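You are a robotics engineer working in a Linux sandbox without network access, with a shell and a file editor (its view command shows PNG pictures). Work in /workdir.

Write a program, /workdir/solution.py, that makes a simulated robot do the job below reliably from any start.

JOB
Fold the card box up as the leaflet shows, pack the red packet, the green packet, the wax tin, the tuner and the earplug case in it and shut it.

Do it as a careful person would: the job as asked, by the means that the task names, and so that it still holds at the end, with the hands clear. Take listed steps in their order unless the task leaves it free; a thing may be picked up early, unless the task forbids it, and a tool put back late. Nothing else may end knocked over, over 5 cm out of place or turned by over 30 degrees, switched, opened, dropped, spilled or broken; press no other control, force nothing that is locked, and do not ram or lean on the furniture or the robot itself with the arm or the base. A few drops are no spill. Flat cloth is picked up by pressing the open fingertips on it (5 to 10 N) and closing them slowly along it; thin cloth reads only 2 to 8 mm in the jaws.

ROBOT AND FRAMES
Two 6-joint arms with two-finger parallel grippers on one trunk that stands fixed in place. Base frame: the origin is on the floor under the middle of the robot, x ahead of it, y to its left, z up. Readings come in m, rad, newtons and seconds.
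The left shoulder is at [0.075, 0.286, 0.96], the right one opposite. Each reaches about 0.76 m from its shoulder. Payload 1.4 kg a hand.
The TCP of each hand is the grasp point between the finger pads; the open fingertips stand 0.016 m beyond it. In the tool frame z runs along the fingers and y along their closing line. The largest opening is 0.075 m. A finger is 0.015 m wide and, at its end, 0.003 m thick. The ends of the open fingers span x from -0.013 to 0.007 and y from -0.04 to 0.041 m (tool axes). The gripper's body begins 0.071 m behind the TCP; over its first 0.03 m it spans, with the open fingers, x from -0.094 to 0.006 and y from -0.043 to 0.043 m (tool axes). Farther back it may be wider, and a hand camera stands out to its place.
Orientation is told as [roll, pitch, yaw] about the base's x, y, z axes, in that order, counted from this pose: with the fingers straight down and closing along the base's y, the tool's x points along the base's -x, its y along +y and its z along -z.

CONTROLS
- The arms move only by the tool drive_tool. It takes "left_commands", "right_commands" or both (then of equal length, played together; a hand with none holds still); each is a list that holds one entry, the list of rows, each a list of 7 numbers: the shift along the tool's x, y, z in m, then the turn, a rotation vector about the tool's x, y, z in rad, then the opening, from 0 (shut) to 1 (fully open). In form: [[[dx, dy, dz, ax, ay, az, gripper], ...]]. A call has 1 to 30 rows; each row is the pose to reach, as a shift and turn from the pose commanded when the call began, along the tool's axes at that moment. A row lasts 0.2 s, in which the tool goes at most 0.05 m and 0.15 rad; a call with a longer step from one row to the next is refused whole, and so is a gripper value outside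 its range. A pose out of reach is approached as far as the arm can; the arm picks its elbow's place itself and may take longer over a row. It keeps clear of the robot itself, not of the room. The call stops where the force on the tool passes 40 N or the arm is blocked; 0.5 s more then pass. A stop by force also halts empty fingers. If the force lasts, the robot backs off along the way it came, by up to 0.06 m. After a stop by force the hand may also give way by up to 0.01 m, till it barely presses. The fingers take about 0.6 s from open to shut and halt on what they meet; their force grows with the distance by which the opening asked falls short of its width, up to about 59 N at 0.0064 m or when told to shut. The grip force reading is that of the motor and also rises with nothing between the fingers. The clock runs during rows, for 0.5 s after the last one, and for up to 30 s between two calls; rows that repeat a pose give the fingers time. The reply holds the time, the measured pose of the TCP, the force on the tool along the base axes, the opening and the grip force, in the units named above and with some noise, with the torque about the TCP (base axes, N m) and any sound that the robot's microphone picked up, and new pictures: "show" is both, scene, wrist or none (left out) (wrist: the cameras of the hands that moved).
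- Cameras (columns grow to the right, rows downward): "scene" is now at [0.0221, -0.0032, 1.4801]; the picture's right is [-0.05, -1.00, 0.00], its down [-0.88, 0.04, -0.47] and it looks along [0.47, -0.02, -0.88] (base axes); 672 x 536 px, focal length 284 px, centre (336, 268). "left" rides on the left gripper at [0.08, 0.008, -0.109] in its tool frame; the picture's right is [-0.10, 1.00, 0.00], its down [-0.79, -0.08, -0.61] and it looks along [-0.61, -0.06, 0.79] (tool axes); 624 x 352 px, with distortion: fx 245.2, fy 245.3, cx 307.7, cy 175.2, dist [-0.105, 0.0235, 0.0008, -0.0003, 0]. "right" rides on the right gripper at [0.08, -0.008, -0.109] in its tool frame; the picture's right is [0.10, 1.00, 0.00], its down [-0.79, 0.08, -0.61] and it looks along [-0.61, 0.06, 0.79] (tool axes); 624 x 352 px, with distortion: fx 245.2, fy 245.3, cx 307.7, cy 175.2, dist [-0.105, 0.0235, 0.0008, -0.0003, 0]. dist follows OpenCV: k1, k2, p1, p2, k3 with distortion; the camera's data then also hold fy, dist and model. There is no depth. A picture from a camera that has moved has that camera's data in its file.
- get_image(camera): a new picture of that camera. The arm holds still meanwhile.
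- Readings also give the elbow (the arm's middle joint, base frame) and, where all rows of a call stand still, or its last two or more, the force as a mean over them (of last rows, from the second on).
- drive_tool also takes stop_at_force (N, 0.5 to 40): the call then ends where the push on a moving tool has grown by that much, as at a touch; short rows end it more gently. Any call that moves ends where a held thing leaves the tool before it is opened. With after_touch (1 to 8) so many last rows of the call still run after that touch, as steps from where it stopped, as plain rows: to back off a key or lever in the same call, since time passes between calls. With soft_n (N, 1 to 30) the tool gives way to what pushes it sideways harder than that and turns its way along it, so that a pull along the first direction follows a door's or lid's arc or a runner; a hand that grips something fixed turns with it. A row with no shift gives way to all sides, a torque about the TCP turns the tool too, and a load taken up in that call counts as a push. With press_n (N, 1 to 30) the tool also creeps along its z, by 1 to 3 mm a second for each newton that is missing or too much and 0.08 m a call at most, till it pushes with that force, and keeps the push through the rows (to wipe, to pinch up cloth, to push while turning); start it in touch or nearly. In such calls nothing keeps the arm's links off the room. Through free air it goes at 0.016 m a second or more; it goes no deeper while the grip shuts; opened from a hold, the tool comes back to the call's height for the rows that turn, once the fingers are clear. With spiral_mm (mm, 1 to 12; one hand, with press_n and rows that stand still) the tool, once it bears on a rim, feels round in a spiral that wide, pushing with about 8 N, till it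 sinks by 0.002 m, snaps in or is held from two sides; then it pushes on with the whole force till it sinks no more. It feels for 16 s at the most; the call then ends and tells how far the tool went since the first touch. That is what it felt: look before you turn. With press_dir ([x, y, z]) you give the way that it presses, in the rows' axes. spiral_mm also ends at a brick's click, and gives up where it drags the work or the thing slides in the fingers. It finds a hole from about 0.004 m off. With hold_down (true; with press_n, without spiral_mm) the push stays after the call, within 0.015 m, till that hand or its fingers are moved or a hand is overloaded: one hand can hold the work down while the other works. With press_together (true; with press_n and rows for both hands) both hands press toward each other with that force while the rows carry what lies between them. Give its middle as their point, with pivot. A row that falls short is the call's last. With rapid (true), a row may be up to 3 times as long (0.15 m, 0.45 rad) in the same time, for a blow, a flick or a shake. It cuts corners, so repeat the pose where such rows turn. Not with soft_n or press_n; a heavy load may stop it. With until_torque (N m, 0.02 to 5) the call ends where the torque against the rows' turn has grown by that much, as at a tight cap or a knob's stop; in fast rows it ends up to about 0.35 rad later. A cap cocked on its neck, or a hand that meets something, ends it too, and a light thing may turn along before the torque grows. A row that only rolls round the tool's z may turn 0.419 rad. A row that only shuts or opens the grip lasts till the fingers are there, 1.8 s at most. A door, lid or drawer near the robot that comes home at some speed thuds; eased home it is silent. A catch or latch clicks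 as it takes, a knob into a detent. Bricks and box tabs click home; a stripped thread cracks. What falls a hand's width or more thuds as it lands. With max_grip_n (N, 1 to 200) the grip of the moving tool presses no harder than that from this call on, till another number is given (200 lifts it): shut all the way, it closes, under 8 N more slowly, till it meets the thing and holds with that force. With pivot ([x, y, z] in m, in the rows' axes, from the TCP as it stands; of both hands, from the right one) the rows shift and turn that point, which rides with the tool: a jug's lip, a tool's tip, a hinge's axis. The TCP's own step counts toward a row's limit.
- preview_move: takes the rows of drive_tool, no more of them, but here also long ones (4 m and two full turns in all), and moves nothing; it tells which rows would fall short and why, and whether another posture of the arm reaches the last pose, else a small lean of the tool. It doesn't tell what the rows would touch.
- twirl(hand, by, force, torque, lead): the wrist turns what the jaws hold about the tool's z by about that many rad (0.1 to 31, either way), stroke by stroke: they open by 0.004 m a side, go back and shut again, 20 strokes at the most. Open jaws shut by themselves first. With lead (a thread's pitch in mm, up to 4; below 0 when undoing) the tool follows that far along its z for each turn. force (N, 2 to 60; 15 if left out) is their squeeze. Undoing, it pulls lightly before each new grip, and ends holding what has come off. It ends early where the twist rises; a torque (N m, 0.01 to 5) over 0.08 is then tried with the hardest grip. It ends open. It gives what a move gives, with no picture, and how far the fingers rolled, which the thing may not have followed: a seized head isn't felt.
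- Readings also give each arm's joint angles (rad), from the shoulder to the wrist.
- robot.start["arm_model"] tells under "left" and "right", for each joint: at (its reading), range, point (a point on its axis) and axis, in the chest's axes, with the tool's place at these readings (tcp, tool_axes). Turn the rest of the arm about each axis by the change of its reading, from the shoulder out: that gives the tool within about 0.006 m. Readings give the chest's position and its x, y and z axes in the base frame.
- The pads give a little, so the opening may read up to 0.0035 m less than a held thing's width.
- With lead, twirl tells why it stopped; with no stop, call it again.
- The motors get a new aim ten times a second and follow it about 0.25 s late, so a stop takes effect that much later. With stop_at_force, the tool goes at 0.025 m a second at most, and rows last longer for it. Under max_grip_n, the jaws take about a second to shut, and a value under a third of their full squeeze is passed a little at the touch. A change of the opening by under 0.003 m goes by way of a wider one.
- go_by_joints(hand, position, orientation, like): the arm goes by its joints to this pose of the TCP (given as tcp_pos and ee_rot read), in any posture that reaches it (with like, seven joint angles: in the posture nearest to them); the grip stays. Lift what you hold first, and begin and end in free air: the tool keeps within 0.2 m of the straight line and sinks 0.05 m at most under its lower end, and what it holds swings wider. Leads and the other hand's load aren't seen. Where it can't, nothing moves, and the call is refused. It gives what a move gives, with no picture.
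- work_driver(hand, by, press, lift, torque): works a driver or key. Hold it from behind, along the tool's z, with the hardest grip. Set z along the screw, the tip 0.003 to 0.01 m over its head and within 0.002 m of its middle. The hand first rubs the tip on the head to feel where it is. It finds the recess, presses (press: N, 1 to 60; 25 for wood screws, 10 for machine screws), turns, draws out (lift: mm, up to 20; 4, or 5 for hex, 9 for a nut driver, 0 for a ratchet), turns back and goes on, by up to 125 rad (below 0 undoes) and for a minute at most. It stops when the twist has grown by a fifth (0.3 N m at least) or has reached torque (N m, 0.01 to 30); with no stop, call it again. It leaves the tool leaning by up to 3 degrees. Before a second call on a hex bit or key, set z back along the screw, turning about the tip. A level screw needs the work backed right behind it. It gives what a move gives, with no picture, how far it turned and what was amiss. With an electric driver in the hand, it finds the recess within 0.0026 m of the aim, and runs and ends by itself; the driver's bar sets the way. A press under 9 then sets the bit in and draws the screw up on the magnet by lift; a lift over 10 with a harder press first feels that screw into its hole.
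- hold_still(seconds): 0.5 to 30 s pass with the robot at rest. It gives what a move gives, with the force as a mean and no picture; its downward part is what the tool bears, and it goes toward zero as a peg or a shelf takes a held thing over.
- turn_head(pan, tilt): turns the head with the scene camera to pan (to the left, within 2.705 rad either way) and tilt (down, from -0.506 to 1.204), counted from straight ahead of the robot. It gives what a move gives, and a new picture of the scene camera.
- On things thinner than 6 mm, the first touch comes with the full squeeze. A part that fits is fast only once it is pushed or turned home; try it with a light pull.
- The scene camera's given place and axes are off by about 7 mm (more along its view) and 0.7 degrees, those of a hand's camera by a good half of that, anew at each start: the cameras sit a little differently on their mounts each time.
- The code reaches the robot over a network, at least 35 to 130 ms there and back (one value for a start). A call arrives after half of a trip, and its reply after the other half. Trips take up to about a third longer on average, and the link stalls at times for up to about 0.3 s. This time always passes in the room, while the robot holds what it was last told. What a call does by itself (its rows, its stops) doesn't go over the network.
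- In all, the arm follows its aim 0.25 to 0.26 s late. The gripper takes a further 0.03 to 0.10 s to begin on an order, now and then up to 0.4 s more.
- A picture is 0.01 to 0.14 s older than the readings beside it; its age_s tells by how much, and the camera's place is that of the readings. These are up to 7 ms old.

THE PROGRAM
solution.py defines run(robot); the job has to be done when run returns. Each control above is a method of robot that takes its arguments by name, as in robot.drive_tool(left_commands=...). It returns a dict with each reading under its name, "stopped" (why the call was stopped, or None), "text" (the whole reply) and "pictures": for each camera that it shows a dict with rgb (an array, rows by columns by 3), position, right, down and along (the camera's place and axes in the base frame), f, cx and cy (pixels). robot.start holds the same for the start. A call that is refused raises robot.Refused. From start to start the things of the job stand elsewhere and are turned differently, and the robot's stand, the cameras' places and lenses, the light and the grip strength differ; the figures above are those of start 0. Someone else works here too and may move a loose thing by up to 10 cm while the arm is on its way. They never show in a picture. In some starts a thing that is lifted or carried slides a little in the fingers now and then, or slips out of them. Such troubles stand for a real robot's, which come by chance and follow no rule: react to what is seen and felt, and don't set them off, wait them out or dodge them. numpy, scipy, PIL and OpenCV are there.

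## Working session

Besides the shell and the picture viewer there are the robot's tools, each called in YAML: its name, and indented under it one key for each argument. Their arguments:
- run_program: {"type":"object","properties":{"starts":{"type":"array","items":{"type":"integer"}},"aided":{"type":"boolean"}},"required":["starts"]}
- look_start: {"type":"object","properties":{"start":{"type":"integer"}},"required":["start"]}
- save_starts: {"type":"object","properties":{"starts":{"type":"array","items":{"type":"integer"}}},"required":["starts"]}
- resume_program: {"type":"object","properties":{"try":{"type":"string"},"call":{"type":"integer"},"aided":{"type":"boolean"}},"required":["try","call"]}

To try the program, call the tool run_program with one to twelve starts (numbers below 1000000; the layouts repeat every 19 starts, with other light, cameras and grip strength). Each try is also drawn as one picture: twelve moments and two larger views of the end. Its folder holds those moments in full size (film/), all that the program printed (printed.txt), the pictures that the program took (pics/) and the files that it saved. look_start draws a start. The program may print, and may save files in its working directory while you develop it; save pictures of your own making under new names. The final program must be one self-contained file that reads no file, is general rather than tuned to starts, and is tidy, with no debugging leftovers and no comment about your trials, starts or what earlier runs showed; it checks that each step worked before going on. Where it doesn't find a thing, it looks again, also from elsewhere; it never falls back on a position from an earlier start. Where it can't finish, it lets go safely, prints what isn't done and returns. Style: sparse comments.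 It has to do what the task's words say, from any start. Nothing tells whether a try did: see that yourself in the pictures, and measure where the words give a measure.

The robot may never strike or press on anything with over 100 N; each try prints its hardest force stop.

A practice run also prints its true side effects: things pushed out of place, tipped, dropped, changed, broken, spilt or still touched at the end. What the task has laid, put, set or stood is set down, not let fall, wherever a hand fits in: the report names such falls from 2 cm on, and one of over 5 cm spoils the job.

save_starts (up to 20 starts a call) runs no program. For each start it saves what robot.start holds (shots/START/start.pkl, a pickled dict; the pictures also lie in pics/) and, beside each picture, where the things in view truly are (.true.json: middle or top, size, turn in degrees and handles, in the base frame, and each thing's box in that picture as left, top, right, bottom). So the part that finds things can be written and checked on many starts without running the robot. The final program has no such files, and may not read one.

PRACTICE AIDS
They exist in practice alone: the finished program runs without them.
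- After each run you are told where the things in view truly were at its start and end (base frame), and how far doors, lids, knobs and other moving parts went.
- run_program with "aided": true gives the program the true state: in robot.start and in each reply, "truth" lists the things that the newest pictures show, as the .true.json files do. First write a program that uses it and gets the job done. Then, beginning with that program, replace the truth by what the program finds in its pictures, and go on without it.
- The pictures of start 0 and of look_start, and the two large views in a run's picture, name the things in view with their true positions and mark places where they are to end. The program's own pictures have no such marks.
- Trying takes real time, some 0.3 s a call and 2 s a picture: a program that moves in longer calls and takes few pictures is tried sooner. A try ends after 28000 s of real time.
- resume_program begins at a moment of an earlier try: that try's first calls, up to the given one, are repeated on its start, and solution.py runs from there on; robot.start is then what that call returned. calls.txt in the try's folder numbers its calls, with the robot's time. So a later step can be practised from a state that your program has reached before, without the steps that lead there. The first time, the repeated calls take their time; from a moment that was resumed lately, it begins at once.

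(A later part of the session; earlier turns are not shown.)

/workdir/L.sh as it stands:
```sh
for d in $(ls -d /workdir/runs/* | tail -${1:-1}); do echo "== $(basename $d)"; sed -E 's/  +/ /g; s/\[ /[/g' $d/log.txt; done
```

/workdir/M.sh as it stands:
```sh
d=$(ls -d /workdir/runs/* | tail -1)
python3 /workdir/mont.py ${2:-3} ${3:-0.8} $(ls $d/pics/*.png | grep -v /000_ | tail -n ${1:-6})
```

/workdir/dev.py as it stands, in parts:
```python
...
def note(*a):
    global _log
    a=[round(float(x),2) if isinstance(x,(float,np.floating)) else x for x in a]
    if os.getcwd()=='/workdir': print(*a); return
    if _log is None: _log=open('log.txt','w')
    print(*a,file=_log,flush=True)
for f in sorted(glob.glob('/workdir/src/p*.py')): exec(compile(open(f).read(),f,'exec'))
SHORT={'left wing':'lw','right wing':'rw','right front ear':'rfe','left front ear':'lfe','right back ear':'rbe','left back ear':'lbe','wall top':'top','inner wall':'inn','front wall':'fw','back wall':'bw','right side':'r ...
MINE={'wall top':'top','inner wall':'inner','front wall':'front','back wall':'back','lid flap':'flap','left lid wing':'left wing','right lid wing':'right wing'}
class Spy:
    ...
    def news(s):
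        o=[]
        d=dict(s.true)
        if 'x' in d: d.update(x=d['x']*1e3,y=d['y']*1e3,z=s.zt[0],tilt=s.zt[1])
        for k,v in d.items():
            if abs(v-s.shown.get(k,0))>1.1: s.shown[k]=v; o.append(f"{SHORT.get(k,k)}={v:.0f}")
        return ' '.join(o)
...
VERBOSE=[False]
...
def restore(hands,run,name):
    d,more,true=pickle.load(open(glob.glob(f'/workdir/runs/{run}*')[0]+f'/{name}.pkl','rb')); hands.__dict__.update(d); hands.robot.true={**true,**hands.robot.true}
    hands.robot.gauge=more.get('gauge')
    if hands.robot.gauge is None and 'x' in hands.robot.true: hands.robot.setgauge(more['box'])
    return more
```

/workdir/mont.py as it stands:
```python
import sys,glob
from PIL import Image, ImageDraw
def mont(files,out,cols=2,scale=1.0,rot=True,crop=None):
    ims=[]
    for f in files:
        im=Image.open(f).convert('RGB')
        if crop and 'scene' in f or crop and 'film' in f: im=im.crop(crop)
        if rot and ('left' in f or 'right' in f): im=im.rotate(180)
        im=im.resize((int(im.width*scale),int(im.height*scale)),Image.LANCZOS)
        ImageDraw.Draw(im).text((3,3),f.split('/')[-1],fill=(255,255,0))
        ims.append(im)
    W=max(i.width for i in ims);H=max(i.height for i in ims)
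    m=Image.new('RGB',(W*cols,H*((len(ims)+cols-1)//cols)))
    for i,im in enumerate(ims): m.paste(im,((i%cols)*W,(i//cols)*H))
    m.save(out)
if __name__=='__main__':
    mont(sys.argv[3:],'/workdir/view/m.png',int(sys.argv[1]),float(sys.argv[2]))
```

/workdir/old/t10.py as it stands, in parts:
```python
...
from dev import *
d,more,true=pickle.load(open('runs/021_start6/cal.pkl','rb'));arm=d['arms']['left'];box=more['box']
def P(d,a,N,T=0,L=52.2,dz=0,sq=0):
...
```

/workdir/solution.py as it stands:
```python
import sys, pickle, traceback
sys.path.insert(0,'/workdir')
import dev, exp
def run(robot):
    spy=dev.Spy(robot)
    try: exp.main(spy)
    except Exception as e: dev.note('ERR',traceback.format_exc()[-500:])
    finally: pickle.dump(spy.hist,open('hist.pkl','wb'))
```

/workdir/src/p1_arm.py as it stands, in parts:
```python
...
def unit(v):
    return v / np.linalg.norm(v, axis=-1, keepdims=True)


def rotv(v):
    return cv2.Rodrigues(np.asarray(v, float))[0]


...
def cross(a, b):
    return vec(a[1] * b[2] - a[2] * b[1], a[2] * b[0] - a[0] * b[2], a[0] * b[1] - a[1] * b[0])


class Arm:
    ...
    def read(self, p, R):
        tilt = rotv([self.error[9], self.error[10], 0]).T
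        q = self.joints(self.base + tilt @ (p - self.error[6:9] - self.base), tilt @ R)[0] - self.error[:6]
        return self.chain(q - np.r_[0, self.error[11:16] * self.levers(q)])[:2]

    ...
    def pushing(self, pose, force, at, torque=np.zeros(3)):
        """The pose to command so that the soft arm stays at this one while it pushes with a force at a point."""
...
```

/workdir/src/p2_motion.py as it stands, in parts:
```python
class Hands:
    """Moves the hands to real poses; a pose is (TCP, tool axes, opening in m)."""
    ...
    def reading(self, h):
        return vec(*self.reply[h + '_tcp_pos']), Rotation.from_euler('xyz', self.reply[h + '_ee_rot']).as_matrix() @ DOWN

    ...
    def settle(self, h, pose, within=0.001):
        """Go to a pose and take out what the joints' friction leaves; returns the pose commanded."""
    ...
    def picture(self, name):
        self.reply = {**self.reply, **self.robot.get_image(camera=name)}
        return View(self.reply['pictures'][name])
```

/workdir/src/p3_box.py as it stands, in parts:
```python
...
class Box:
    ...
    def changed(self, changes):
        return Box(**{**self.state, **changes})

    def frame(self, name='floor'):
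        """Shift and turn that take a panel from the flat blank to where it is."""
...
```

```bash
cd /workdir && sed -i "s/traceback.format_exc()\[-500:\]/[f'{f.name}:{f.lineno}' for f in traceback.extract_tb(e.__traceback__)][1:],repr(e)/" solution.py
cat > exp.py <<'E'
from dev import *
def main(robot):
    H=Hands(robot); box=restore(H,'021_start6','cal')['box']; VERBOSE[0]=1
    h='left';arm=H.arms[h]
    def P(d,a,N,L=45,dz=0,sq=0):
        y0=20
        I=box.at(-91.5+d,y0,3+dz-N*.2);O=box.at(*(vec(-91.5,y0,1.5+dz-N*.1)+ry(a)@vec(-L,0,-1.5)))
        y=unit(O-I);x=rz(box['yaw'])@vec(0,-1,0);R=np.c_[x,y,cross(x,y)]
        pose=((I+O)/2-R[:,2]*FINGERTIP,R,np.linalg.norm(O-I)-sq/1e3)
        return arm.pushing(pose,-UP*N,I)
    for N in (15,20):
        VERBOSE[0]=0
        H.go(h,P(14,0,0,L=53,dz=60),P(14,0,0,L=53,dz=8))
        H.go(h,P(14,0,5,L=53),speed=0.04); VERBOSE[0]=1
        H.go(h,P(12,0,N,sq=2),speed=0.04,wait=1)
        for d,a in ((8,7),(4,14),(1,22),(1,30),(1,40),(1,50),(1,60)):
            H.go(h,P(d,a,min(N,26-a/4),sq=2.5),turn=0.4)
            if robot.box()['left side']<a/2: break
        H.picture(h)
        H.go(h,P(0,a,0,L=55))
        H.go(h,P(0,a,0,L=55,dz=50),show='wrist')
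        box=robot.box()
        if box['left side']>18: break
    def G(a,g,d=14,lean=None):
        b=box.changed({'left side':a});p,R=b.frame('left side')
        T=R@ry(-90+(0 if lean is None else lean-a))@rz(90)@DOWN
        return p+R@vec(-91.5-d,20,0)/1e3-T[:,2]*FINGERTIP,T,g/1e3
    for to in (90,110,125,140):
        box=robot.box();a=box['left side']
        if a<18: break
        l=max(a,42)
        VERBOSE[0]=0
        H.go(h,G(a,22,65,l),G(a,22,22 if a<42 else 14,l))
        d=22 if a<42 else 14
        H.go(h,G(a,0,d,l),max_grip_n=200,wait=2); VERBOSE[0]=1
        H.go(h,*[G(t,0,d) for t in np.linspace(l,to,6)],wait=1)
        H.go(h,*[G(t,0,d) for t in np.linspace(to,to-36,3)],G(to-36,20,d),G(to-36,20,d),G(to-36,20,65),show='wrist')
E
```

```text
(no output)
```

resume_program:
  try: "021_start6"
  call: 44
  aided: true

```text
start 6: the program ran to its end; ended at 92 s after 16 calls; force stops 0; side effects: none; picture: runs/026_start6/film.png
truly, at the start (base frame, m): card box middle [0.347, 0.179, 0.721], turned -74.0 degrees; red packet middle [0.553, -0.138, 0.734], turned -120.0 degrees; card box inside top [0.349, 0.179, 0.723], turned -74.0 degrees; green packet middle [0.509, -0.216, 0.734], turned -120.0 degrees; wax tin middle [0.494, -0.102, 0.734], turned -120.0 degrees; tuner middle [0.449, -0.18, 0.734], turned -120.0 degrees; earplug case middle [0.412, -0.108, 0.734], turned -120.0 degrees; card box right side middle [0.379, 0.069, 0.721], turned to 0.0 degrees (shut 90.0, open 0.0); card box back wall middle [0.438, 0.205, 0.721], turned to -0.0 degrees (shut 90.0, open 0.0); card box right back ear middle [0.469, 0.095, 0.721], turned to 0.0 degrees (shut 90.0, open 0.0); card box front wall middle [0.257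, 0.152, 0.721], turned to -0.0 degrees (shut 90.0, open 0.0); card box right front ear middle [0.286, 0.042, 0.721], turned to -0.0 degrees (shut 90.0, open 0.0); card box wall top middle [0.232, 0.145, 0.721], turned to -0.0 degrees (shut 90.0, open 0.0); card box left side middle [0.316, 0.288, 0.721], turned to 0.0 degrees (shut 90.0, open 0.0); card box inner wall middle [0.207, 0.138, 0.721], turned to 0.0 degrees (shut 90.0, open 0.0); card box lid middle [0.523, 0.229, 0.721], turned to 0.0 degrees (shut 90.0, open 0.0)
truly, at the end (base frame, m): card box middle [0.348, 0.178, 0.721], turned -74.0 degrees; red packet middle [0.553, -0.138, 0.734], turned -120.0 degrees; card box inside top [0.35, 0.179, 0.723], turned -74.0 degrees; green packet middle [0.509, -0.216, 0.734], turned -120.0 degrees; wax tin middle [0.494, -0.102, 0.734], turned -120.0 degrees; tuner middle [0.449, -0.18, 0.734], turned -120.0 degrees; earplug case middle [0.412, -0.108, 0.734], turned -120.0 degrees; card box left side middle [0.316, 0.288, 0.722], turned to 0.2 degrees (shut 90.0, open 0.0); card box left back ear middle [0.406, 0.314, 0.722], turned to 0.2 degrees (shut 90.0, open 0.0); card box left front ear middle [0.223, 0.261, 0.722], turned to 0.0 degrees (shut 90.0, open 0.0); card box back wall middle [0.438, 0.205, 0.722], turned to 0.1 degrees (shut 90.0, open 0.0); card box front wall middle [0.257, 0.152, 0.722], turned to 1.0 degrees (shut 90.0, open 0.0); card box left lid wing middle [0.497, 0.33, 0.722], turned to 0.1 degrees (shut 90.0, open 0.0); card box wall top middle [0.233, 0.145, 0.722], turned to -0.0 degrees (shut 90.0, open 0.0); card box inner wall middle [0.208, 0.138, 0.723], turned to -0.1 degrees (shut 90.0, open 0.0); card box lid middle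 [0.524, 0.23, 0.722], turned to -0.1 degrees (shut 90.0, open 0.0)
truly, parts that move: card box right side turns from 90 (shut) to 0 (open) degrees: 0 at the start, 0 to 0 on the way, 0 at the end; card box back wall turns from 90 (shut) to 0 (open) degrees: -0 at the start, -0 to 0.3 on the way, 0.1 at the end; card box right back ear turns from 90 (shut) to 0 (open) degrees: 0 at the start, 0 to 0 on the way, 0 at the end; card box front wall turns from 90 (shut) to 0 (open) degrees: -0 at the start, -0 to 1.1 on the way, 1 at the end; card box right front ear turns from 90 (shut) to 0 (open) degrees: -0 at the start, -0 to -0 on the way, -0 at the end; card box wall top turns from 90 (shut) to 0 (open) degrees: -0 at the start, -0 to -0 on the way, -0 at the end; card box left side turns from 90 (shut) to 0 (open) degrees: 0 at the start, 0 to 8.4 on the way, 0.2 at the end; card box inner wall turns from 90 (shut) to 0 (open) degrees: 0 at the start, -0.1 to 0 on the way, -0.1 at the end
```

```bash
cd /workdir && sh L.sh; sh M.sh 6 3 0.8
```

```text
== 026_start6
3 l(-108.7,18.2,0.5) e(8,6,18) F(-2,-1,17) g55.6/1 x=347 y=181 yaw=-74
4 l(-110.0,18.7,3.2) e(6,5,18) F(-2,-1,17) g51.7/6 ls=7
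5 l(-111.3,18.6,6.1) e(2,4,19) F(-1,-3,18) g46.1/0 y=179 ls=0
7 l(-117.5,19.6,9.8) e(1,-0,2) F(4,1,-0) g55.0/0 
8 l(-117.6,18.2,55.3) e(1,-2,-3) F(-0,-1,-2) g55.0/0 
11 l(-107.5,17.0,0.2) e(13,8,24) F(-3,-2,23) g57.7/13 y=181
12 l(-109.2,17.8,2.7) e(8,7,24) F(-3,-1,22) g52.7/9 ls=8
13 l(-111.2,18.0,5.2) e(3,5,25) F(-1,-1,24) g46.1/0 y=178 ls=0
15 l(-116.9,18.8,9.4) e(3,-0,1) F(3,3,2) g55.3/0 
16 l(-119.4,15.6,55.7) e(0,-3,-2) F(0,-2,-2) g55.3/0 
```

```bash
cd /workdir && cat > exp.py <<'E'
from dev import *
def main(robot):
    H=Hands(robot); box=restore(H,'021_start6','cal')['box']; VERBOSE[0]=1
    h='left';arm=H.arms[h]
    for name,hinge,L,sg in (('left back ear',vec(-109,68.5,0),52.2,-1),('left side',vec(-91.5,20,0),45,1)):
      way=PANELS[name][2]
      def P(a,N,ex=0,dz=0,g=None,d=3):
        I=box.at(*(hinge-way*d+UP*(3+dz-N*.15)));O=box.at(*(hinge+UP*(1.5+dz-N*.1)+rotv(cross(way,UP)*np.radians(a))@(way*(L+ex)-1.5*UP)))
        y=unit(O-I)*sg;x=rz(box['yaw'])@cross(UP,way)*sg;R=np.c_[x,y,cross(x,y)]
        return arm.pushing(((I+O)/2-R[:,2]*FINGERTIP,R,g or np.linalg.norm(O-I)),-UP*N,I)
      for N,F in ((20,9),(24,14)):
        VERBOSE[0]=0
        H.go(h,P(0,0,5,60),P(0,0,5,8));H.settle(h,P(0,0,5,5))
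        H.go(h,P(0,4,5),speed=0.04); VERBOSE[0]=1
        H.go(h,P(0,4,-1),wait=1)
        H.go(h,P(0,N,-1),speed=0.04)
        for a in (0,5,10,15,20,30,40,50,60):
            H.go(h,P(a,min(N,29-a/4),g=.02),turn=0.4,max_grip_n=F,wait=0 if a else 3)
            if robot.box()[name]<a/2-1: break
        VERBOSE[0]=0
        H.go(h,P(a,0,10),P(a,0,10,50),show='wrist');note(robot.news())
        box=robot.box()
        if box[name]>18: break
E
```

```text
(no output)
```

resume_program:
  try: "021_start6"
  call: 44
  aided: true

```text
start 6: the program ran to its end; ended at 94 s after 14 calls; force stops 0; side effects: kit box left side is still touched; kit box left back ear is still touched; picture: runs/027_start6/film.png
truly, at the start (base frame, m): card box middle [0.347, 0.179, 0.721], turned -74.0 degrees; red packet middle [0.553, -0.138, 0.734], turned -120.0 degrees; card box inside top [0.349, 0.179, 0.723], turned -74.0 degrees; green packet middle [0.509, -0.216, 0.734], turned -120.0 degrees; wax tin middle [0.494, -0.102, 0.734], turned -120.0 degrees; tuner middle [0.449, -0.18, 0.734], turned -120.0 degrees; earplug case middle [0.412, -0.108, 0.734], turned -120.0 degrees; card box right side middle [0.379, 0.069, 0.721], turned to 0.0 degrees (shut 90.0, open 0.0); card box back wall middle [0.438, 0.205, 0.721], turned to -0.0 degrees (shut 90.0, open 0.0); card box right back ear middle [0.469, 0.095, 0.721], turned to 0.0 degrees (shut 90.0, open 0.0); card box front wall middle [0.257, 0.152, 0.721], turned to -0.0 degrees (shut 90.0, open 0.0); card box right front ear middle [0.286, 0.042, 0.721], turned to -0.0 degrees (shut 90.0, open 0.0); card box wall top middle [0.232, 0.145, 0.721], turned to -0.0 degrees (shut 90.0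, open 0.0); card box left side middle [0.316, 0.288, 0.721], turned to 0.0 degrees (shut 90.0, open 0.0); card box inner wall middle [0.207, 0.138, 0.721], turned to 0.0 degrees (shut 90.0, open 0.0); card box lid middle [0.523, 0.229, 0.721], turned to 0.0 degrees (shut 90.0, open 0.0)
truly, at the end (base frame, m): card box middle [0.349, 0.178, 0.722], turned -74.0 degrees; red packet middle [0.553, -0.138, 0.734], turned -120.0 degrees; card box inside top [0.351, 0.178, 0.723], turned -74.0 degrees; green packet middle [0.509, -0.216, 0.734], turned -120.0 degrees; wax tin middle [0.494, -0.102, 0.734], turned -120.0 degrees; tuner middle [0.449, -0.18, 0.734], turned -120.0 degrees; earplug case middle [0.412, -0.108, 0.734], turned -120.0 degrees; card box left back ear middle [0.399, 0.31, 0.741], turned to 50.0 degrees (shut 90.0, open 0.0); card box left side middle [0.318, 0.287, 0.721], turned to -0.2 degrees (shut 90.0, open 0.0); card box left lid wing middle [0.499, 0.329, 0.722], turned to 0.0 degrees (shut 90.0, open 0.0); card box back wall middle [0.44, 0.203, 0.722], turned to 0.2 degrees (shut 90.0, open 0.0); card box lid middle [0.525, 0.228, 0.722], turned to -0.1 degrees (shut 90.0, open 0.0); card box left front ear middle [0.225, 0.261, 0.722], turned to 0.1 degrees (shut 90.0, open 0.0); card box front wall middle [0.258, 0.152, 0.722], turned to -0.0 degrees (shut 90.0, open 0.0); card box lid flap middle [0.607, 0.251, 0.722], turned to -0.0 degrees (shut 90.0, open 0.0); card box wall top middle [0.234, 0.144, 0.722], turned to -0.0 degrees (shut 90.0, open 0.0)
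truly, parts that move: card box right side turns from 90 (shut) to 0 (open) degrees: 0 at the start, 0 to 0 on the way, 0 at the end; card box back wall turns from 90 (shut) to 0 (open) degrees: -0 at the start, -0 to 0.2 on the way, 0.2 at the end; card box right back ear turns from 90 (shut) to 0 (open) degrees: 0 at the start, 0 to 0.1 on the way, 0.1 at the end; card box front wall turns from 90 (shut) to 0 (open) degrees: -0 at the start, -0 to -0 on the way, -0 at the end; card box right front ear turns from 90 (shut) to 0 (open) degrees: -0 at the start, -0 to -0 on the way, -0 at the end; card box wall top turns from 90 (shut) to 0 (open) degrees: -0 at the start, -0 to -0 on the way, -0 at the end; card box left side turns from 90 (shut) to 0 (open) degrees: 0 at the start, -0.2 to 0 on the way, -0.2 at the end; card box inner wall turns from 90 (shut) to 0 (open) degrees: 0 at the start, 0 to 0 on the way, 0 at the end
```

```bash
cd /workdir && sh L.sh
```

```text
== 027_start6
5 l(-110.4,94.7,2.0) e(3,5,8) F(-1,-0,3) g54.7/2 x=348 y=178 yaw=-74
6 l(-112.3,94.6,-1.0) e(13,20,32) F(-1,1,21) g54.8/2 
7 l(-111.7,94.2,-0.9) e(14,19,32) F(-1,-1,20) g54.3/9 
8 l(-111.6,93.8,1.3) e(14,29,31) F(-1,1,23) g54.2/8 lbe=5
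9 l(-112.0,93.0,4.0) e(14,38,32) F(-2,1,22) g54.1/8 lbe=10
10 l(-111.8,91.7,5.9) e(15,47,33) F(-3,1,25) g54.1/7 lbe=16
11 l(-112.1,89.0,7.7) e(15,54,35) F(-4,-1,26) g53.7/5 lbe=21
12 l(-113.2,84.0,9.8) e(14,68,40) F(-4,-3,29) g52.9/8 lbe=32
13 l(-112.8,84.5,15.2) e(14,78,49) F(-3,-4,25) g49.4/5 lbe=41
14 l(-112.6,81.5,20.6) e(12,70,56) F(-4,-3,22) g48.7/9 lbe=50
ERR ['main:18', 'go:76', 'move:48'] Trouble('the left hand cannot reach')
```

```bash
cd /workdir
python3 - <<'E'
s=open('exp.py').read()
s=s.replace("(('left back ear',vec(-109,68.5,0),52.2,-1),('left side',vec(-91.5,20,0),45,1))","(('left side',vec(-91.5,20,0),45,1),)").replace("((20,9),(24,14))","((18,9),(23,13),(27,17))")
s+='''    def G(a,g,d=14,lean=None):
        b=box.changed({'left side':a});p,R=b.frame('left side')
        T=R@ry(-90+(0 if lean is None else lean-a))@rz(90)@DOWN
        return p+R@vec(-91.5-d,20,0)/1e3-T[:,2]*FINGERTIP,T,g/1e3
    for to in (90,110,125,140):
        box=robot.box();a=box['left side']
        if a<18: break
        l=max(a,42)
        VERBOSE[0]=0
        H.go(h,G(a,22,65,l),G(a,22,22 if a<42 else 14,l))
        d=22 if a<42 else 14
        H.go(h,G(a,0,d,l),max_grip_n=200,wait=2); VERBOSE[0]=1
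        H.go(h,*[G(t,0,d) for t in np.linspace(l,to,6)],wait=1)
        H.go(h,*[G(t,0,d) for t in np.linspace(to,to-36,3)],G(to-36,20,d),G(to-36,20,d),G(to-36,20,65),show='wrist')
'''
open('exp.py','w').write(s)
E
```

```text
(no output)
```

resume_program:
  try: "021_start6"
  call: 44
  aided: true

```text
start 6: the program ran to its end; ended at 135 s after 33 calls; force stops 0; side effects: none; picture: runs/028_start6/film.png
truly, at the start (base frame, m): card box middle [0.347, 0.179, 0.721], turned -74.0 degrees; red packet middle [0.553, -0.138, 0.734], turned -120.0 degrees; card box inside top [0.349, 0.179, 0.723], turned -74.0 degrees; green packet middle [0.509, -0.216, 0.734], turned -120.0 degrees; wax tin middle [0.494, -0.102, 0.734], turned -120.0 degrees; tuner middle [0.449, -0.18, 0.734], turned -120.0 degrees; earplug case middle [0.412, -0.108, 0.734], turned -120.0 degrees; card box right side middle [0.379, 0.069, 0.721], turned to 0.0 degrees (shut 90.0, open 0.0); card box back wall middle [0.438, 0.205, 0.721], turned to -0.0 degrees (shut 90.0, open 0.0); card box right back ear middle [0.469, 0.095, 0.721], turned to 0.0 degrees (shut 90.0, open 0.0); card box front wall middle [0.257, 0.152, 0.721], turned to -0.0 degrees (shut 90.0, open 0.0); card box right front ear middle [0.286, 0.042, 0.721], turned to -0.0 degrees (shut 90.0, open 0.0); card box wall top middle [0.232, 0.145, 0.721], turned to -0.0 degrees (shut 90.0, open 0.0); card box left side middle [0.316, 0.288, 0.721], turned to 0.0 degrees (shut 90.0, open 0.0); card box inner wall middle [0.207, 0.138, 0.721], turned to 0.0 degrees (shut 90.0, open 0.0); card box lid middle [0.523, 0.229, 0.721], turned to 0.0 degrees (shut 90.0, open 0.0)
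truly, at the end (base frame, m): card box middle [0.352, 0.153, 0.722], turned -73.0 degrees; red packet middle [0.553, -0.138, 0.734], turned -120.0 degrees; card box inside top [0.353, 0.153, 0.723], turned -73.0 degrees; green packet middle [0.509, -0.216, 0.734], turned -120.0 degrees; wax tin middle [0.494, -0.102, 0.734], turned -120.0 degrees; tuner middle [0.449, -0.18, 0.734], turned -120.0 degrees; earplug case middle [0.412, -0.108, 0.734], turned -120.0 degrees; card box left side middle [0.322, 0.247, 0.743], turned to 72.2 degrees (shut 90.0, open 0.0); card box left back ear middle [0.412, 0.275, 0.743], turned to -1.0 degrees (shut 90.0, open 0.0); card box left front ear middle [0.23, 0.218, 0.743], turned to -1.1 degrees (shut 90.0, open 0.0); card box back wall middle [0.442, 0.181, 0.722], turned to -0.0 degrees (shut 90.0, open 0.0); card box front wall middle [0.262, 0.125, 0.722], turned to 0.0 degrees (shut 90.0, open 0.0); card box wall top middle [0.237, 0.117, 0.722], turned to 0.0 degrees (shut 90.0, open 0.0); card box left lid wing middle [0.498, 0.307, 0.722], turned to 0.1 degrees (shut 90.0, open 0.0); card box lid middle [0.527, 0.207, 0.722], turned to 0.0 degrees (shut 90.0, open 0.0); card box inner wall middle [0.213, 0.109, 0.722], turned to -0.0 degrees (shut 90.0, open 0.0)
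truly, parts that move: card box right side turns from 90 (shut) to 0 (open) degrees: 0 at the start, 0 to 0 on the way, 0 at the end; card box back wall turns from 90 (shut) to 0 (open) degrees: -0 at the start, -0 to 0.7 on the way, -0 at the end; card box right back ear turns from 90 (shut) to 0 (open) degrees: 0 at the start, 0 to 0 on the way, 0 at the end; card box front wall turns from 90 (shut) to 0 (open) degrees: -0 at the start, -0 to 0.1 on the way, 0 at the end; card box right front ear turns from 90 (shut) to 0 (open) degrees: -0 at the start, -0 to -0 on the way, -0 at the end; card box wall top turns from 90 (shut) to 0 (open) degrees: -0 at the start, -0 to -0 on the way, 0 at the end; card box left side turns from 90 (shut) to 0 (open) degrees: 0 at the start, 0 to 137.9 on the way, 72.2 at the end; card box inner wall turns from 90 (shut) to 0 (open) degrees: 0 at the start, 0 to 0 on the way, -0 at the end
```

```bash
cd /workdir && sh L.sh
```

```text
== 028_start6
6 l(-114.0,18.7,2.1) e(0,1,6) F(-3,1,5) g47.0/0 x=347 y=180 yaw=-74
7 l(-114.8,18.6,0.3) e(9,8,21) F(-3,0,19) g47.0/0 
8 l(-113.9,18.6,0.2) e(10,8,21) F(-3,-0,20) g45.3/9 
9 l(-113.7,18.7,2.1) e(7,7,21) F(-3,-0,22) g44.9/8 ls=4
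10 l(-113.0,18.8,3.9) e(4,6,21) F(-3,1,18) g44.9/8 ls=9
11 l(-112.3,18.8,5.9) e(-0,4,22) F(-2,-1,18) g44.5/7 ls=15
12 l(-111.4,18.6,7.8) e(-4,2,24) F(-3,-2,20) g44.7/6 ls=20
13 l(-109.1,19.0,10.9) e(-12,-2,29) F(-2,0,18) g43.6/8 ls=30
14 l(-106.6,18.9,13.7) e(-19,-6,37) F(-3,-1,19) g43.1/6 ls=39
15 l(-104.8,19.1,16.4) e(-24,-8,43) F(-2,-0,14) g41.2/10 ls=48
16 l(-101.8,19.2,18.7) e(-22,-7,46) F(-5,-2,14) g40.8/9 ls=57
ls=25
20 l(-92.0,22.8,27.5) e(3,2,4) F(-0,-2,3) g2.1/51 y=176 ls=88
21 l(-133.0,17.9,51.4) e(1,-3,-3) F(0,-1,-2) g20.2/0 ls=43
24 l(-86.9,20.9,18.1) e(3,3,4) F(-1,-1,3) g2.3/51 x=350 y=173 ls=108
25 l(-113.9,16.6,61.6) e(-0,-2,-2) F(0,0,-2) g20.2/0 ls=55
28 l(-82.8,20.0,14.8) e(2,1,2) F(-4,-3,4) g2.3/51 y=171 ls=124
29 l(-102.1,19.9,63.7) e(-2,-3,-3) F(0,-0,-2) g20.3/0 y=164 ls=64
32 l(-80.3,21.1,13.6) e(1,1,3) F(-3,-1,2) g2.0/51 ls=138 lbe=-3 lfe=-3 z=2
33 l(-90.2,18.8,61.4) e(-3,-2,-3) F(-2,-3,0) g20.0/0 x=352 y=153 ls=72 lbe=-1 lfe=-1
```

```bash
cd /workdir
tail -2 runs/028_start6/calls.txt; cat > exp.py <<'E'
from dev import *
def main(robot):
    H=Hands(robot); t=dict(robot.true); robot.true={}; box=restore(H,'021_start6','cal')['box']; robot.true.update(t); VERBOSE[0]=1
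    H.sent={h:H.reading(h) for h in H.arms}; H.opening['left']=.02
    h='left';arm=H.arms[h]
    def G(a,g,d=14,lean=None):
        b=box.changed({'left side':a});p,R=b.frame('left side')
        T=R@ry(-90+(0 if lean is None else lean-a))@rz(90)@DOWN
        return p+R@vec(-91.5-d,20,0)/1e3-T[:,2]*FINGERTIP,T,g/1e3
    for to in (135,):
        box=robot.box();a=box['left side'];d=16
        H.go(h,G(a,22,65),G(a,22,d))
        H.go(h,G(a,0,d),max_grip_n=200,wait=2)
        H.go(h,*[G(t,0,d) for t in np.linspace(a,to,6)],wait=1)
        robot.hold_still(seconds=20)
        H.go(h,*[G(t,0,d) for t in np.linspace(to,80,5)],G(80,20,d),G(80,20,d),G(80,20,65),show='wrist')
        robot.hold_still(seconds=20);note(robot.true['left side'])
    box=robot.box()
    def P(t,g,N,dz=0):
        R=rz(box['yaw'])@ry(t)@rz(90)@DOWN
        I=box.at(-91.5+49,20,3+dz-N*.15)
        return arm.pushing((I+R@[0,g/2e3,-FINGERTIP],R,g/1e3),-UP*N,I)
    H.go(h,P(0,75,0,60),P(0,75,0,6))
    H.go(h,P(5,75,20),speed=.05)
    for t,g in ((20,72),(35,62),(37,50),(38,40),(38,30),(38,20),(36,12),(30,7)):
        H.go(h,P(t,g,20),speed=.05,wait=1)
    H.go(h,P(38,20,10),P(38,50,10),P(10,75,0),P(0,75,0,60),speed=.1,show='wrist')
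E
```

```text
76 131.9 s drive_tool
77 134.9 s drive_tool
```

resume_program:
  try: "028_start6"
  call: 77
  aided: true

```text
start 6: the program ran to its end; ended at 202 s after 17 calls; force stops 0; side effects: none; picture: runs/029_start6/film.png
truly, at the start (base frame, m): card box middle [0.347, 0.179, 0.721], turned -74.0 degrees; red packet middle [0.553, -0.138, 0.734], turned -120.0 degrees; card box inside top [0.349, 0.179, 0.723], turned -74.0 degrees; green packet middle [0.509, -0.216, 0.734], turned -120.0 degrees; wax tin middle [0.494, -0.102, 0.734], turned -120.0 degrees; tuner middle [0.449, -0.18, 0.734], turned -120.0 degrees; earplug case middle [0.412, -0.108, 0.734], turned -120.0 degrees; card box right side middle [0.379, 0.069, 0.721], turned to 0.0 degrees (shut 90.0, open 0.0); card box back wall middle [0.438, 0.205, 0.721], turned to -0.0 degrees (shut 90.0, open 0.0); card box right back ear middle [0.469, 0.095, 0.721], turned to 0.0 degrees (shut 90.0, open 0.0); card box front wall middle [0.257, 0.152, 0.721], turned to -0.0 degrees (shut 90.0, open 0.0); card box right front ear middle [0.286, 0.042, 0.721], turned to -0.0 degrees (shut 90.0, open 0.0); card box wall top middle [0.232, 0.145, 0.721], turned to -0.0 degrees (shut 90.0, open 0.0); card box left side middle [0.316, 0.288, 0.721], turned to 0.0 degrees (shut 90.0, open 0.0); card box inner wall middle [0.207, 0.138, 0.721], turned to 0.0 degrees (shut 90.0, open 0.0); card box lid middle [0.523, 0.229, 0.721], turned to 0.0 degrees (shut 90.0, open 0.0)
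truly, at the end (base frame, m): card box middle [0.35, 0.146, 0.722], turned -73.0 degrees; red packet middle [0.553, -0.138, 0.734], turned -120.0 degrees; card box inside top [0.352, 0.146, 0.723], turned -73.0 degrees; green packet middle [0.509, -0.216, 0.734], turned -120.0 degrees; wax tin middle [0.494, -0.102, 0.734], turned -120.0 degrees; tuner middle [0.449, -0.18, 0.734], turned -120.0 degrees; earplug case middle [0.412, -0.108, 0.734], turned -120.0 degrees; card box left side middle [0.323, 0.236, 0.744], turned to 83.7 degrees (shut 90.0, open 0.0); card box left back ear middle [0.412, 0.264, 0.744], turned to -3.2 degrees (shut 90.0, open 0.0); card box left front ear middle [0.23, 0.21, 0.744], turned to -3.0 degrees (shut 90.0, open 0.0); card box back wall middle [0.441, 0.173, 0.722], turned to -0.0 degrees (shut 90.0, open 0.0); card box front wall middle [0.26, 0.119, 0.722], turned to 0.3 degrees (shut 90.0, open 0.0); card box wall top middle [0.235, 0.111, 0.722], turned to 0.0 degrees (shut 90.0, open 0.0); card box left lid wing middle [0.499, 0.299, 0.722], turned to 0.1 degrees (shut 90.0, open 0.0); card box lid middle [0.526, 0.199, 0.722], turned to -0.0 degrees (shut 90.0, open 0.0); card box inner wall middle [0.211, 0.104, 0.722], turned to -0.0 degrees (shut 90.0, open 0.0)
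truly, parts that move: card box right side turns from 90 (shut) to 0 (open) degrees: 0 at the start, 0 to 0.3 on the way, 0.3 at the end; card box back wall turns from 90 (shut) to 0 (open) degrees: -0 at the start, -0.4 to 0.7 on the way, -0 at the end; card box right back ear turns from 90 (shut) to 0 (open) degrees: 0 at the start, 0 to 0 on the way, 0 at the end; card box front wall turns from 90 (shut) to 0 (open) degrees: -0 at the start, -0 to 0.4 on the way, 0.3 at the end; card box right front ear turns from 90 (shut) to 0 (open) degrees: -0 at the start, -0 to -0 on the way, -0 at the end; card box wall top turns from 90 (shut) to 0 (open) degrees: -0 at the start, -0 to -0 on the way, 0 at the end; card box left side turns from 90 (shut) to 0 (open) degrees: 0 at the start, 0 to 144.7 on the way, 83.7 at the end; card box inner wall turns from 90 (shut) to 0 (open) degrees: 0 at the start, 0 to 0 on the way, -0 at the end
```

```bash
cd /workdir && sh L.sh
```

```text
== 029_start6
1 l(-94.1,24.1,22.3) e(2,4,5) F(-1,0,2) g22.2/0 x=352 y=153 yaw=-73 ls=72
2 l(-97.2,24.6,21.9) e(2,4,5) F(-1,-1,0) g2.3/51 y=150
3 l(-78.3,25.9,17.1) e(5,4,5) F(-2,-3,2) g2.3/51 ls=133
5 l(-103.0,21.2,64.6) e(2,-2,-1) F(1,-1,-2) g20.3/0 x=350 ls=77
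77.2
7 l(-74.1,24.2,13.1) e(6,4,4) F(0,-0,2) g75.3/0 
8 l(-79.8,20.1,4.4) e(17,10,26) F(-2,-1,18) g75.2/0 
9 l(-76.2,20.7,14.0) e(-0,2,33) F(-1,1,16) g74.4/0 
10 l(-66.1,20.5,18.3) e(-18,-6,47) F(-5,-2,16) g61.2/0 ls=95
11 l(-62.3,21.0,15.7) e(-23,-6,50) F(-3,1,17) g49.5/0 ls=110
12 l(-58.7,21.1,12.7) e(-26,-7,52) F(-3,0,17) g38.6/0 ls=124
13 l(-56.3,21.5,10.0) e(-28,-7,53) F(-1,-0,15) g29.0/3 ls=136 lbe=-3 lfe=-3
14 l(-57.7,21.3,9.8) e(-35,-7,57) F(-2,-0,15) g21.0/5 ls=142 lbe=-10 lfe=-10
15 l(-60.4,21.5,11.7) e(-39,-7,59) F(1,2,16) g13.0/6 ls=143 lbe=-14 lfe=-14
16 l(-61.5,21.3,13.0) e(-37,-5,55) F(0,2,17) g8.2/5 ls=145 lbe=-18 lfe=-17
17 l(-80.7,24.1,66.7) e(3,3,4) F(4,3,-1) g74.6/0 y=146 ls=84 lbe=-3 lfe=-3
```

```bash
cd /workdir
cat > src/p5_moves.py <<'E'


def tool_axes(fingers, closing):
    return np.c_[cross(closing, fingers), closing, fingers]


def swing(start, end, step=12):
    return np.linspace(start, end, int(abs(end - start) / step) + 2)


def pinch_pose(box, name, spot, length, flip, angle, lift=0.0, spare=0.0, sink=0.0):
    """One fingertip on the crease of a panel that lies flat, the other at the panel's edge."""
    parent, _, way, _ = PANELS[name]
    p, R = box.frame(parent)
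    crease = p + R @ vec(*spot, 0) / 1000 + lift * UP
    inner = crease + R @ (-0.003 * way + (CARD / 2 - sink) * UP)
    outer = crease + R @ rotv(cross(way, UP) * np.radians(angle)) @ ((length + spare) * way - CARD / 2 * UP) - 0.67 * sink * UP
    closing = unit(outer - inner)
    axes = tool_axes(cross(closing, R @ cross(way, UP)), flip * closing)
    return ((inner + outer) / 2 - FINGERTIP * axes[:, 2], axes, np.linalg.norm(outer - inner)), inner


def face_pose(box, name, spot, heading, flip, gap, back=0.0, lean=0.0):
    """The fingertips on both faces of a panel at a spot of the blank (mm), the fingers along a heading in it."""
    p, R = box.frame(name)
    fingers = unit(vec(*heading, 0))
    axes = R @ rotv(cross(UP, fingers) * np.radians(lean)) @ tool_axes(fingers, flip * UP)
    return p + R @ vec(*spot, 0) / 1000 - (FINGERTIP + back) * axes[:, 2], axes, gap
E
cat > exp.py <<'E'
from dev import *
def main(robot):
    H=Hands(robot); box=restore(H,'021_start6','cal')['box']
    h='left';arm=H.arms[h]
    for name,s,N,F,tests in (('left side',-1,12,6,((90,0,1),(90,0,1),(90,0,5),(90,28,1),(120,0,1),(120,0,5))),('right side',1,15,8,((90,0,1),(90,5,1),(90,28,1),(120,28,1),(120,28,1),(120,28,1)))):
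        def P(a,N,g=None,**k):
            pose,I=pinch_pose(box,name,(91.5*s,20),.045,-s,a,sink=N*.00015,**k)
            return arm.pushing((*pose[:2],g or pose[2]),-UP*N,I)
        H.go(h,P(0,0,lift=.1,spare=.005),P(0,0,lift=.008,spare=.005));H.settle(h,P(0,0,lift=.005,spare=.005))
        H.go(h,P(0,4,spare=.005),P(0,4,spare=-.001),P(0,4,spare=-.001),P(0,N,spare=-.001),speed=.04)
        H.go(h,P(0,N,.02),max_grip_n=F,wait=3)
        H.go(h,*[P(a,min(N,24-a/4),.02) for a in swing(0,60)],turn=.4);note(robot.news())
        H.go(h,P(55,0,spare=.012),P(40,0,spare=.012,lift=.06),show='wrist');note(robot.news())
        for to,T,n in tests:
            box=robot.box();a=box[name]
            if a<15: return
            l=max(a,42);d=22 if a<42 else 16
            G=lambda a,g,**k: face_pose(box.changed({name:a}),name,(s*(91.5+d),20),(-s,0),s,g,**k)
            H.go(h,G(a,.022,back=.045,lean=l-a),G(a,.022,lean=l-a),G(a,0,lean=l-a),max_grip_n=200,wait=2)
            for i in range(n): H.go(h,*[G(t,0) for t in (list(swing(to,l)) if i else [])+list(swing(l,to))])
            m=robot.true[name]
            if T: robot.hold_still(seconds=T)
            r=max(42,to*.55)
            H.go(h,*[G(t,0) for t in swing(to,r)],G(r,.022),G(r,.022),G(r,.022,back=.045),show='wrist');note(name,(to,T,n),m,robot.true[name],robot.news())
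        box=robot.box()
E
```

```text
(no output)
```

resume_program:
  try: "021_start6"
  call: 44
  aided: true

```text
start 6: the program ran to its end; ended at 87 s after 6 calls; force stops 0; side effects: none; picture: runs/030_start6/film.png
truly, at the start (base frame, m): card box middle [0.347, 0.179, 0.721], turned -74.0 degrees; red packet middle [0.553, -0.138, 0.734], turned -120.0 degrees; card box inside top [0.349, 0.179, 0.723], turned -74.0 degrees; green packet middle [0.509, -0.216, 0.734], turned -120.0 degrees; wax tin middle [0.494, -0.102, 0.734], turned -120.0 degrees; tuner middle [0.449, -0.18, 0.734], turned -120.0 degrees; earplug case middle [0.412, -0.108, 0.734], turned -120.0 degrees; card box right side middle [0.379, 0.069, 0.721], turned to 0.0 degrees (shut 90.0, open 0.0); card box back wall middle [0.438, 0.205, 0.721], turned to -0.0 degrees (shut 90.0, open 0.0); card box right back ear middle [0.469, 0.095, 0.721], turned to 0.0 degrees (shut 90.0, open 0.0); card box front wall middle [0.257, 0.152, 0.721], turned to -0.0 degrees (shut 90.0, open 0.0); card box right front ear middle [0.286, 0.042, 0.721], turned to -0.0 degrees (shut 90.0, open 0.0); card box wall top middle [0.232, 0.145, 0.721], turned to -0.0 degrees (shut 90.0, open 0.0); card box left side middle [0.316, 0.288, 0.721], turned to 0.0 degrees (shut 90.0, open 0.0); card box inner wall middle [0.207, 0.138, 0.721], turned to 0.0 degrees (shut 90.0, open 0.0); card box lid middle [0.523, 0.229, 0.721], turned to 0.0 degrees (shut 90.0, open 0.0)
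truly, at the end (base frame, m): card box middle [0.346, 0.181, 0.721], turned -74.0 degrees; red packet middle [0.553, -0.138, 0.734], turned -120.0 degrees; card box inside top [0.348, 0.182, 0.723], turned -74.0 degrees; green packet middle [0.509, -0.216, 0.734], turned -120.0 degrees; wax tin middle [0.494, -0.102, 0.734], turned -120.0 degrees; tuner middle [0.449, -0.18, 0.734], turned -120.0 degrees; earplug case middle [0.412, -0.108, 0.734], turned -120.0 degrees; card box left side middle [0.315, 0.291, 0.722], turned to 0.1 degrees (shut 90.0, open 0.0); card box left back ear middle [0.405, 0.316, 0.722], turned to 0.1 degrees (shut 90.0, open 0.0); card box left front ear middle [0.222, 0.264, 0.722], turned to 0.0 degrees (shut 90.0, open 0.0); card box back wall middle [0.437, 0.207, 0.721], turned to 0.0 degrees (shut 90.0, open 0.0); card box front wall middle [0.256, 0.155, 0.722], turned to 0.0 degrees (shut 90.0, open 0.0); card box left lid wing middle [0.497, 0.332, 0.722], turned to 0.0 degrees (shut 90.0, open 0.0); card box wall top middle [0.231, 0.148, 0.722], turned to -0.0 degrees (shut 90.0, open 0.0); card box inner wall middle [0.206, 0.141, 0.722], turned to -0.0 degrees (shut 90.0, open 0.0); card box lid middle [0.523, 0.232, 0.722], turned to -0.0 degrees (shut 90.0, open 0.0)
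truly, parts that move: card box right side turns from 90 (shut) to 0 (open) degrees: 0 at the start, 0 to 0 on the way, 0 at the end; card box back wall turns from 90 (shut) to 0 (open) degrees: -0 at the start, -0 to 0.1 on the way, 0 at the end; card box right back ear turns from 90 (shut) to 0 (open) degrees: 0 at the start, 0 to 0 on the way, 0 at the end; card box front wall turns from 90 (shut) to 0 (open) degrees: -0 at the start, -0 to -0 on the way, 0 at the end; card box right front ear turns from 90 (shut) to 0 (open) degrees: -0 at the start, -0 to -0 on the way, -0 at the end; card box wall top turns from 90 (shut) to 0 (open) degrees: -0 at the start, -0 to -0 on the way, -0 at the end; card box left side turns from 90 (shut) to 0 (open) degrees: 0 at the start, 0 to 0.1 on the way, 0.1 at the end; card box inner wall turns from 90 (shut) to 0 (open) degrees: 0 at the start, 0 to 0 on the way, -0 at the end
```

```bash
cd /workdir && sh L.sh
```

```text
== 030_start6
x=347 y=181 yaw=-74
```

```bash
cd /workdir && python3 - <<'E'
s=open('src/p5_moves.py').read()
s=s.replace("inner = crease + R @ (-0.003 * way","inner = crease + R @ (-(0.003 + spare) * way")
open('src/p5_moves.py','w').write(s)
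s=open('exp.py').read()
s=s.replace("-1,12,6,","-1,16,9,").replace(",1,15,8,",",1,18,10,").replace("spare=-.001","spare=0").replace("spare=.012","spare=.007")
s=s.replace("        H.go(h,P(0,4,spare=.005)","        VERBOSE[0]=1;H.go(h,P(0,4,spare=.005)").replace("turn=.4);note(robot.news())","turn=.4);VERBOSE[0]=0")
open('exp.py','w').write(s)
E
```

```text
(no output)
```

resume_program:
  try: "021_start6"
  call: 44
  aided: true

```text
start 6: the program ran to its end; ended at 93 s after 7 calls; force stops 0; side effects: none; picture: runs/031_start6/film.png
truly, at the start (base frame, m): card box middle [0.347, 0.179, 0.721], turned -74.0 degrees; red packet middle [0.553, -0.138, 0.734], turned -120.0 degrees; card box inside top [0.349, 0.179, 0.723], turned -74.0 degrees; green packet middle [0.509, -0.216, 0.734], turned -120.0 degrees; wax tin middle [0.494, -0.102, 0.734], turned -120.0 degrees; tuner middle [0.449, -0.18, 0.734], turned -120.0 degrees; earplug case middle [0.412, -0.108, 0.734], turned -120.0 degrees; card box right side middle [0.379, 0.069, 0.721], turned to 0.0 degrees (shut 90.0, open 0.0); card box back wall middle [0.438, 0.205, 0.721], turned to -0.0 degrees (shut 90.0, open 0.0); card box right back ear middle [0.469, 0.095, 0.721], turned to 0.0 degrees (shut 90.0, open 0.0); card box front wall middle [0.257, 0.152, 0.721], turned to -0.0 degrees (shut 90.0, open 0.0); card box right front ear middle [0.286, 0.042, 0.721], turned to -0.0 degrees (shut 90.0, open 0.0); card box wall top middle [0.232, 0.145, 0.721], turned to -0.0 degrees (shut 90.0, open 0.0); card box left side middle [0.316, 0.288, 0.721], turned to 0.0 degrees (shut 90.0, open 0.0); card box inner wall middle [0.207, 0.138, 0.721], turned to 0.0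 degrees (shut 90.0, open 0.0); card box lid middle [0.523, 0.229, 0.721], turned to 0.0 degrees (shut 90.0, open 0.0)
truly, at the end (base frame, m): card box middle [0.346, 0.181, 0.721], turned -74.0 degrees; red packet middle [0.553, -0.138, 0.734], turned -120.0 degrees; card box inside top [0.348, 0.181, 0.723], turned -74.0 degrees; green packet middle [0.509, -0.216, 0.734], turned -120.0 degrees; wax tin middle [0.494, -0.102, 0.734], turned -120.0 degrees; tuner middle [0.449, -0.18, 0.734], turned -120.0 degrees; earplug case middle [0.412, -0.108, 0.734], turned -120.0 degrees; card box left side middle [0.315, 0.291, 0.725], turned to 10.1 degrees (shut 90.0, open 0.0); card box left back ear middle [0.405, 0.316, 0.725], turned to 0.1 degrees (shut 90.0, open 0.0); card box left front ear middle [0.222, 0.264, 0.725], turned to -0.0 degrees (shut 90.0, open 0.0); card box back wall middle [0.437, 0.207, 0.722], turned to 0.0 degrees (shut 90.0, open 0.0); card box front wall middle [0.256, 0.155, 0.722], turned to 0.0 degrees (shut 90.0, open 0.0); card box left lid wing middle [0.497, 0.332, 0.722], turned to 0.0 degrees (shut 90.0, open 0.0); card box wall top middle [0.231, 0.148, 0.722], turned to -0.0 degrees (shut 90.0, open 0.0); card box inner wall middle [0.206, 0.141, 0.722], turned to -0.0 degrees (shut 90.0, open 0.0); card box lid middle [0.523, 0.231, 0.722], turned to -0.0 degrees (shut 90.0, open 0.0)
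truly, parts that move: card box right side turns from 90 (shut) to 0 (open) degrees: 0 at the start, 0 to 0 on the way, 0 at the end; card box back wall turns from 90 (shut) to 0 (open) degrees: -0 at the start, -0 to 0.1 on the way, 0 at the end; card box right back ear turns from 90 (shut) to 0 (open) degrees: 0 at the start, 0 to 0 on the way, 0 at the end; card box front wall turns from 90 (shut) to 0 (open) degrees: -0 at the start, -0 to -0 on the way, 0 at the end; card box right front ear turns from 90 (shut) to 0 (open) degrees: -0 at the start, -0 to -0 on the way, -0 at the end; card box wall top turns from 90 (shut) to 0 (open) degrees: -0 at the start, -0 to -0 on the way, -0 at the end; card box left side turns from 90 (shut) to 0 (open) degrees: 0 at the start, 0 to 10.1 on the way, 10.1 at the end; card box inner wall turns from 90 (shut) to 0 (open) degrees: 0 at the start, 0 to 0 on the way, -0 at the end
```

```bash
cd /workdir && sh L.sh
```

```text
== 031_start6
4 l(-112.7,19.4,0.3) e(9,8,19) F(-1,-2,19) g48.4/1 x=347 y=181 yaw=-74
5 l(-112.4,19.4,0.3) e(9,8,19) F(-1,2,18) g47.7/8 
6 l(-95.3,20.1,12.2) e(-9,-3,22) F(-3,-2,9) g19.5/0 ls=10
```

```bash
cd /workdir && python3 - <<'E'
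s=open('src/p5_moves.py').read()
s=s.replace("(-(0.003 + spare) * way","(-(0.002 + spare) * way")
open('src/p5_moves.py','w').write(s)
s=open('exp.py').read()
s=s.replace("-1,16,9,","-1,21,12,").replace(",1,18,10,",",1,21,10,")
s=s.replace("H.go(h,*[P(a,min(N,24-a/4),.02) for a in swing(0,60)],turn=.4);","[H.go(h,P(a,min(N,29-a/4),.02),turn=.3) for a in swing(10,60)];")
open('exp.py','w').write(s)
E
```

```text
(no output)
```

resume_program:
  try: "021_start6"
  call: 44
  aided: true

```text
start 6: the program ran to its end; ended at 244 s after 54 calls; force stops 0; side effects: none; picture: runs/032_start6/film.png
truly, at the start (base frame, m): card box middle [0.347, 0.179, 0.721], turned -74.0 degrees; red packet middle [0.553, -0.138, 0.734], turned -120.0 degrees; card box inside top [0.349, 0.179, 0.723], turned -74.0 degrees; green packet middle [0.509, -0.216, 0.734], turned -120.0 degrees; wax tin middle [0.494, -0.102, 0.734], turned -120.0 degrees; tuner middle [0.449, -0.18, 0.734], turned -120.0 degrees; earplug case middle [0.412, -0.108, 0.734], turned -120.0 degrees; card box right side middle [0.379, 0.069, 0.721], turned to 0.0 degrees (shut 90.0, open 0.0); card box back wall middle [0.438, 0.205, 0.721], turned to -0.0 degrees (shut 90.0, open 0.0); card box right back ear middle [0.469, 0.095, 0.721], turned to 0.0 degrees (shut 90.0, open 0.0); card box front wall middle [0.257, 0.152, 0.721], turned to -0.0 degrees (shut 90.0, open 0.0); card box right front ear middle [0.286, 0.042, 0.721], turned to -0.0 degrees (shut 90.0, open 0.0); card box wall top middle [0.232, 0.145, 0.721], turned to -0.0 degrees (shut 90.0, open 0.0); card box left side middle [0.316, 0.288, 0.721], turned to 0.0 degrees (shut 90.0, open 0.0); card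 box inner wall middle [0.207, 0.138, 0.721], turned to 0.0 degrees (shut 90.0, open 0.0); card box lid middle [0.523, 0.229, 0.721], turned to 0.0 degrees (shut 90.0, open 0.0)
truly, at the end (base frame, m): card box middle [0.342, 0.167, 0.721], turned -76.0 degrees; red packet middle [0.553, -0.138, 0.734], turned -120.0 degrees; card box inside top [0.344, 0.167, 0.723], turned -76.0 degrees; green packet middle [0.509, -0.216, 0.734], turned -120.0 degrees; wax tin middle [0.494, -0.102, 0.734], turned -120.0 degrees; tuner middle [0.449, -0.18, 0.734], turned -120.0 degrees; earplug case middle [0.412, -0.108, 0.734], turned -120.0 degrees; card box right side middle [0.369, 0.058, 0.731], turned to 25.4 degrees (shut 90.0, open 0.0); card box right back ear middle [0.46, 0.081, 0.731], turned to 0.8 degrees (shut 90.0, open 0.0); card box right front ear middle [0.275, 0.035, 0.731], turned to 0.2 degrees (shut 90.0, open 0.0); card box back wall middle [0.434, 0.189, 0.722], turned to 0.1 degrees (shut 90.0, open 0.0); card box front wall middle [0.251, 0.145, 0.722], turned to 0.3 degrees (shut 90.0, open 0.0); card box right lid wing middle [0.548, 0.11, 0.722], turned to 0.0 degrees (shut 90.0, open 0.0); card box wall top middle [0.225, 0.138, 0.722], turned to -0.0 degrees (shut 90.0, open 0.0); card box left side middle [0.318, 0.264, 0.742], turned to 67.5 degrees (shut 90.0, open 0.0); card box inner wall middle [0.201, 0.132, 0.722], turned to -0.0 degrees (shut 90.0, open 0.0)
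truly, parts that move: card box right side turns from 90 (shut) to 0 (open) degrees: 0 at the start, 0 to 58.1 on the way, 25.4 at the end; card box back wall turns from 90 (shut) to 0 (open) degrees: -0 at the start, -0.2 to 0.7 on the way, 0.1 at the end; card box right back ear turns from 90 (shut) to 0 (open) degrees: 0 at the start, 0 to 0.9 on the way, 0.8 at the end; card box front wall turns from 90 (shut) to 0 (open) degrees: -0 at the start, -0 to 0.3 on the way, 0.3 at the end; card box right front ear turns from 90 (shut) to 0 (open) degrees: -0 at the start, -0 to 0.2 on the way, 0.2 at the end; card box wall top turns from 90 (shut) to 0 (open) degrees: -0 at the start, -0 to -0 on the way, -0 at the end; card box left side turns from 90 (shut) to 0 (open) degrees: 0 at the start, 0 to 119 on the way, 67.5 at the end; card box inner wall turns from 90 (shut) to 0 (open) degrees: 0 at the start, 0 to 0 on the way, -0 at the end
```

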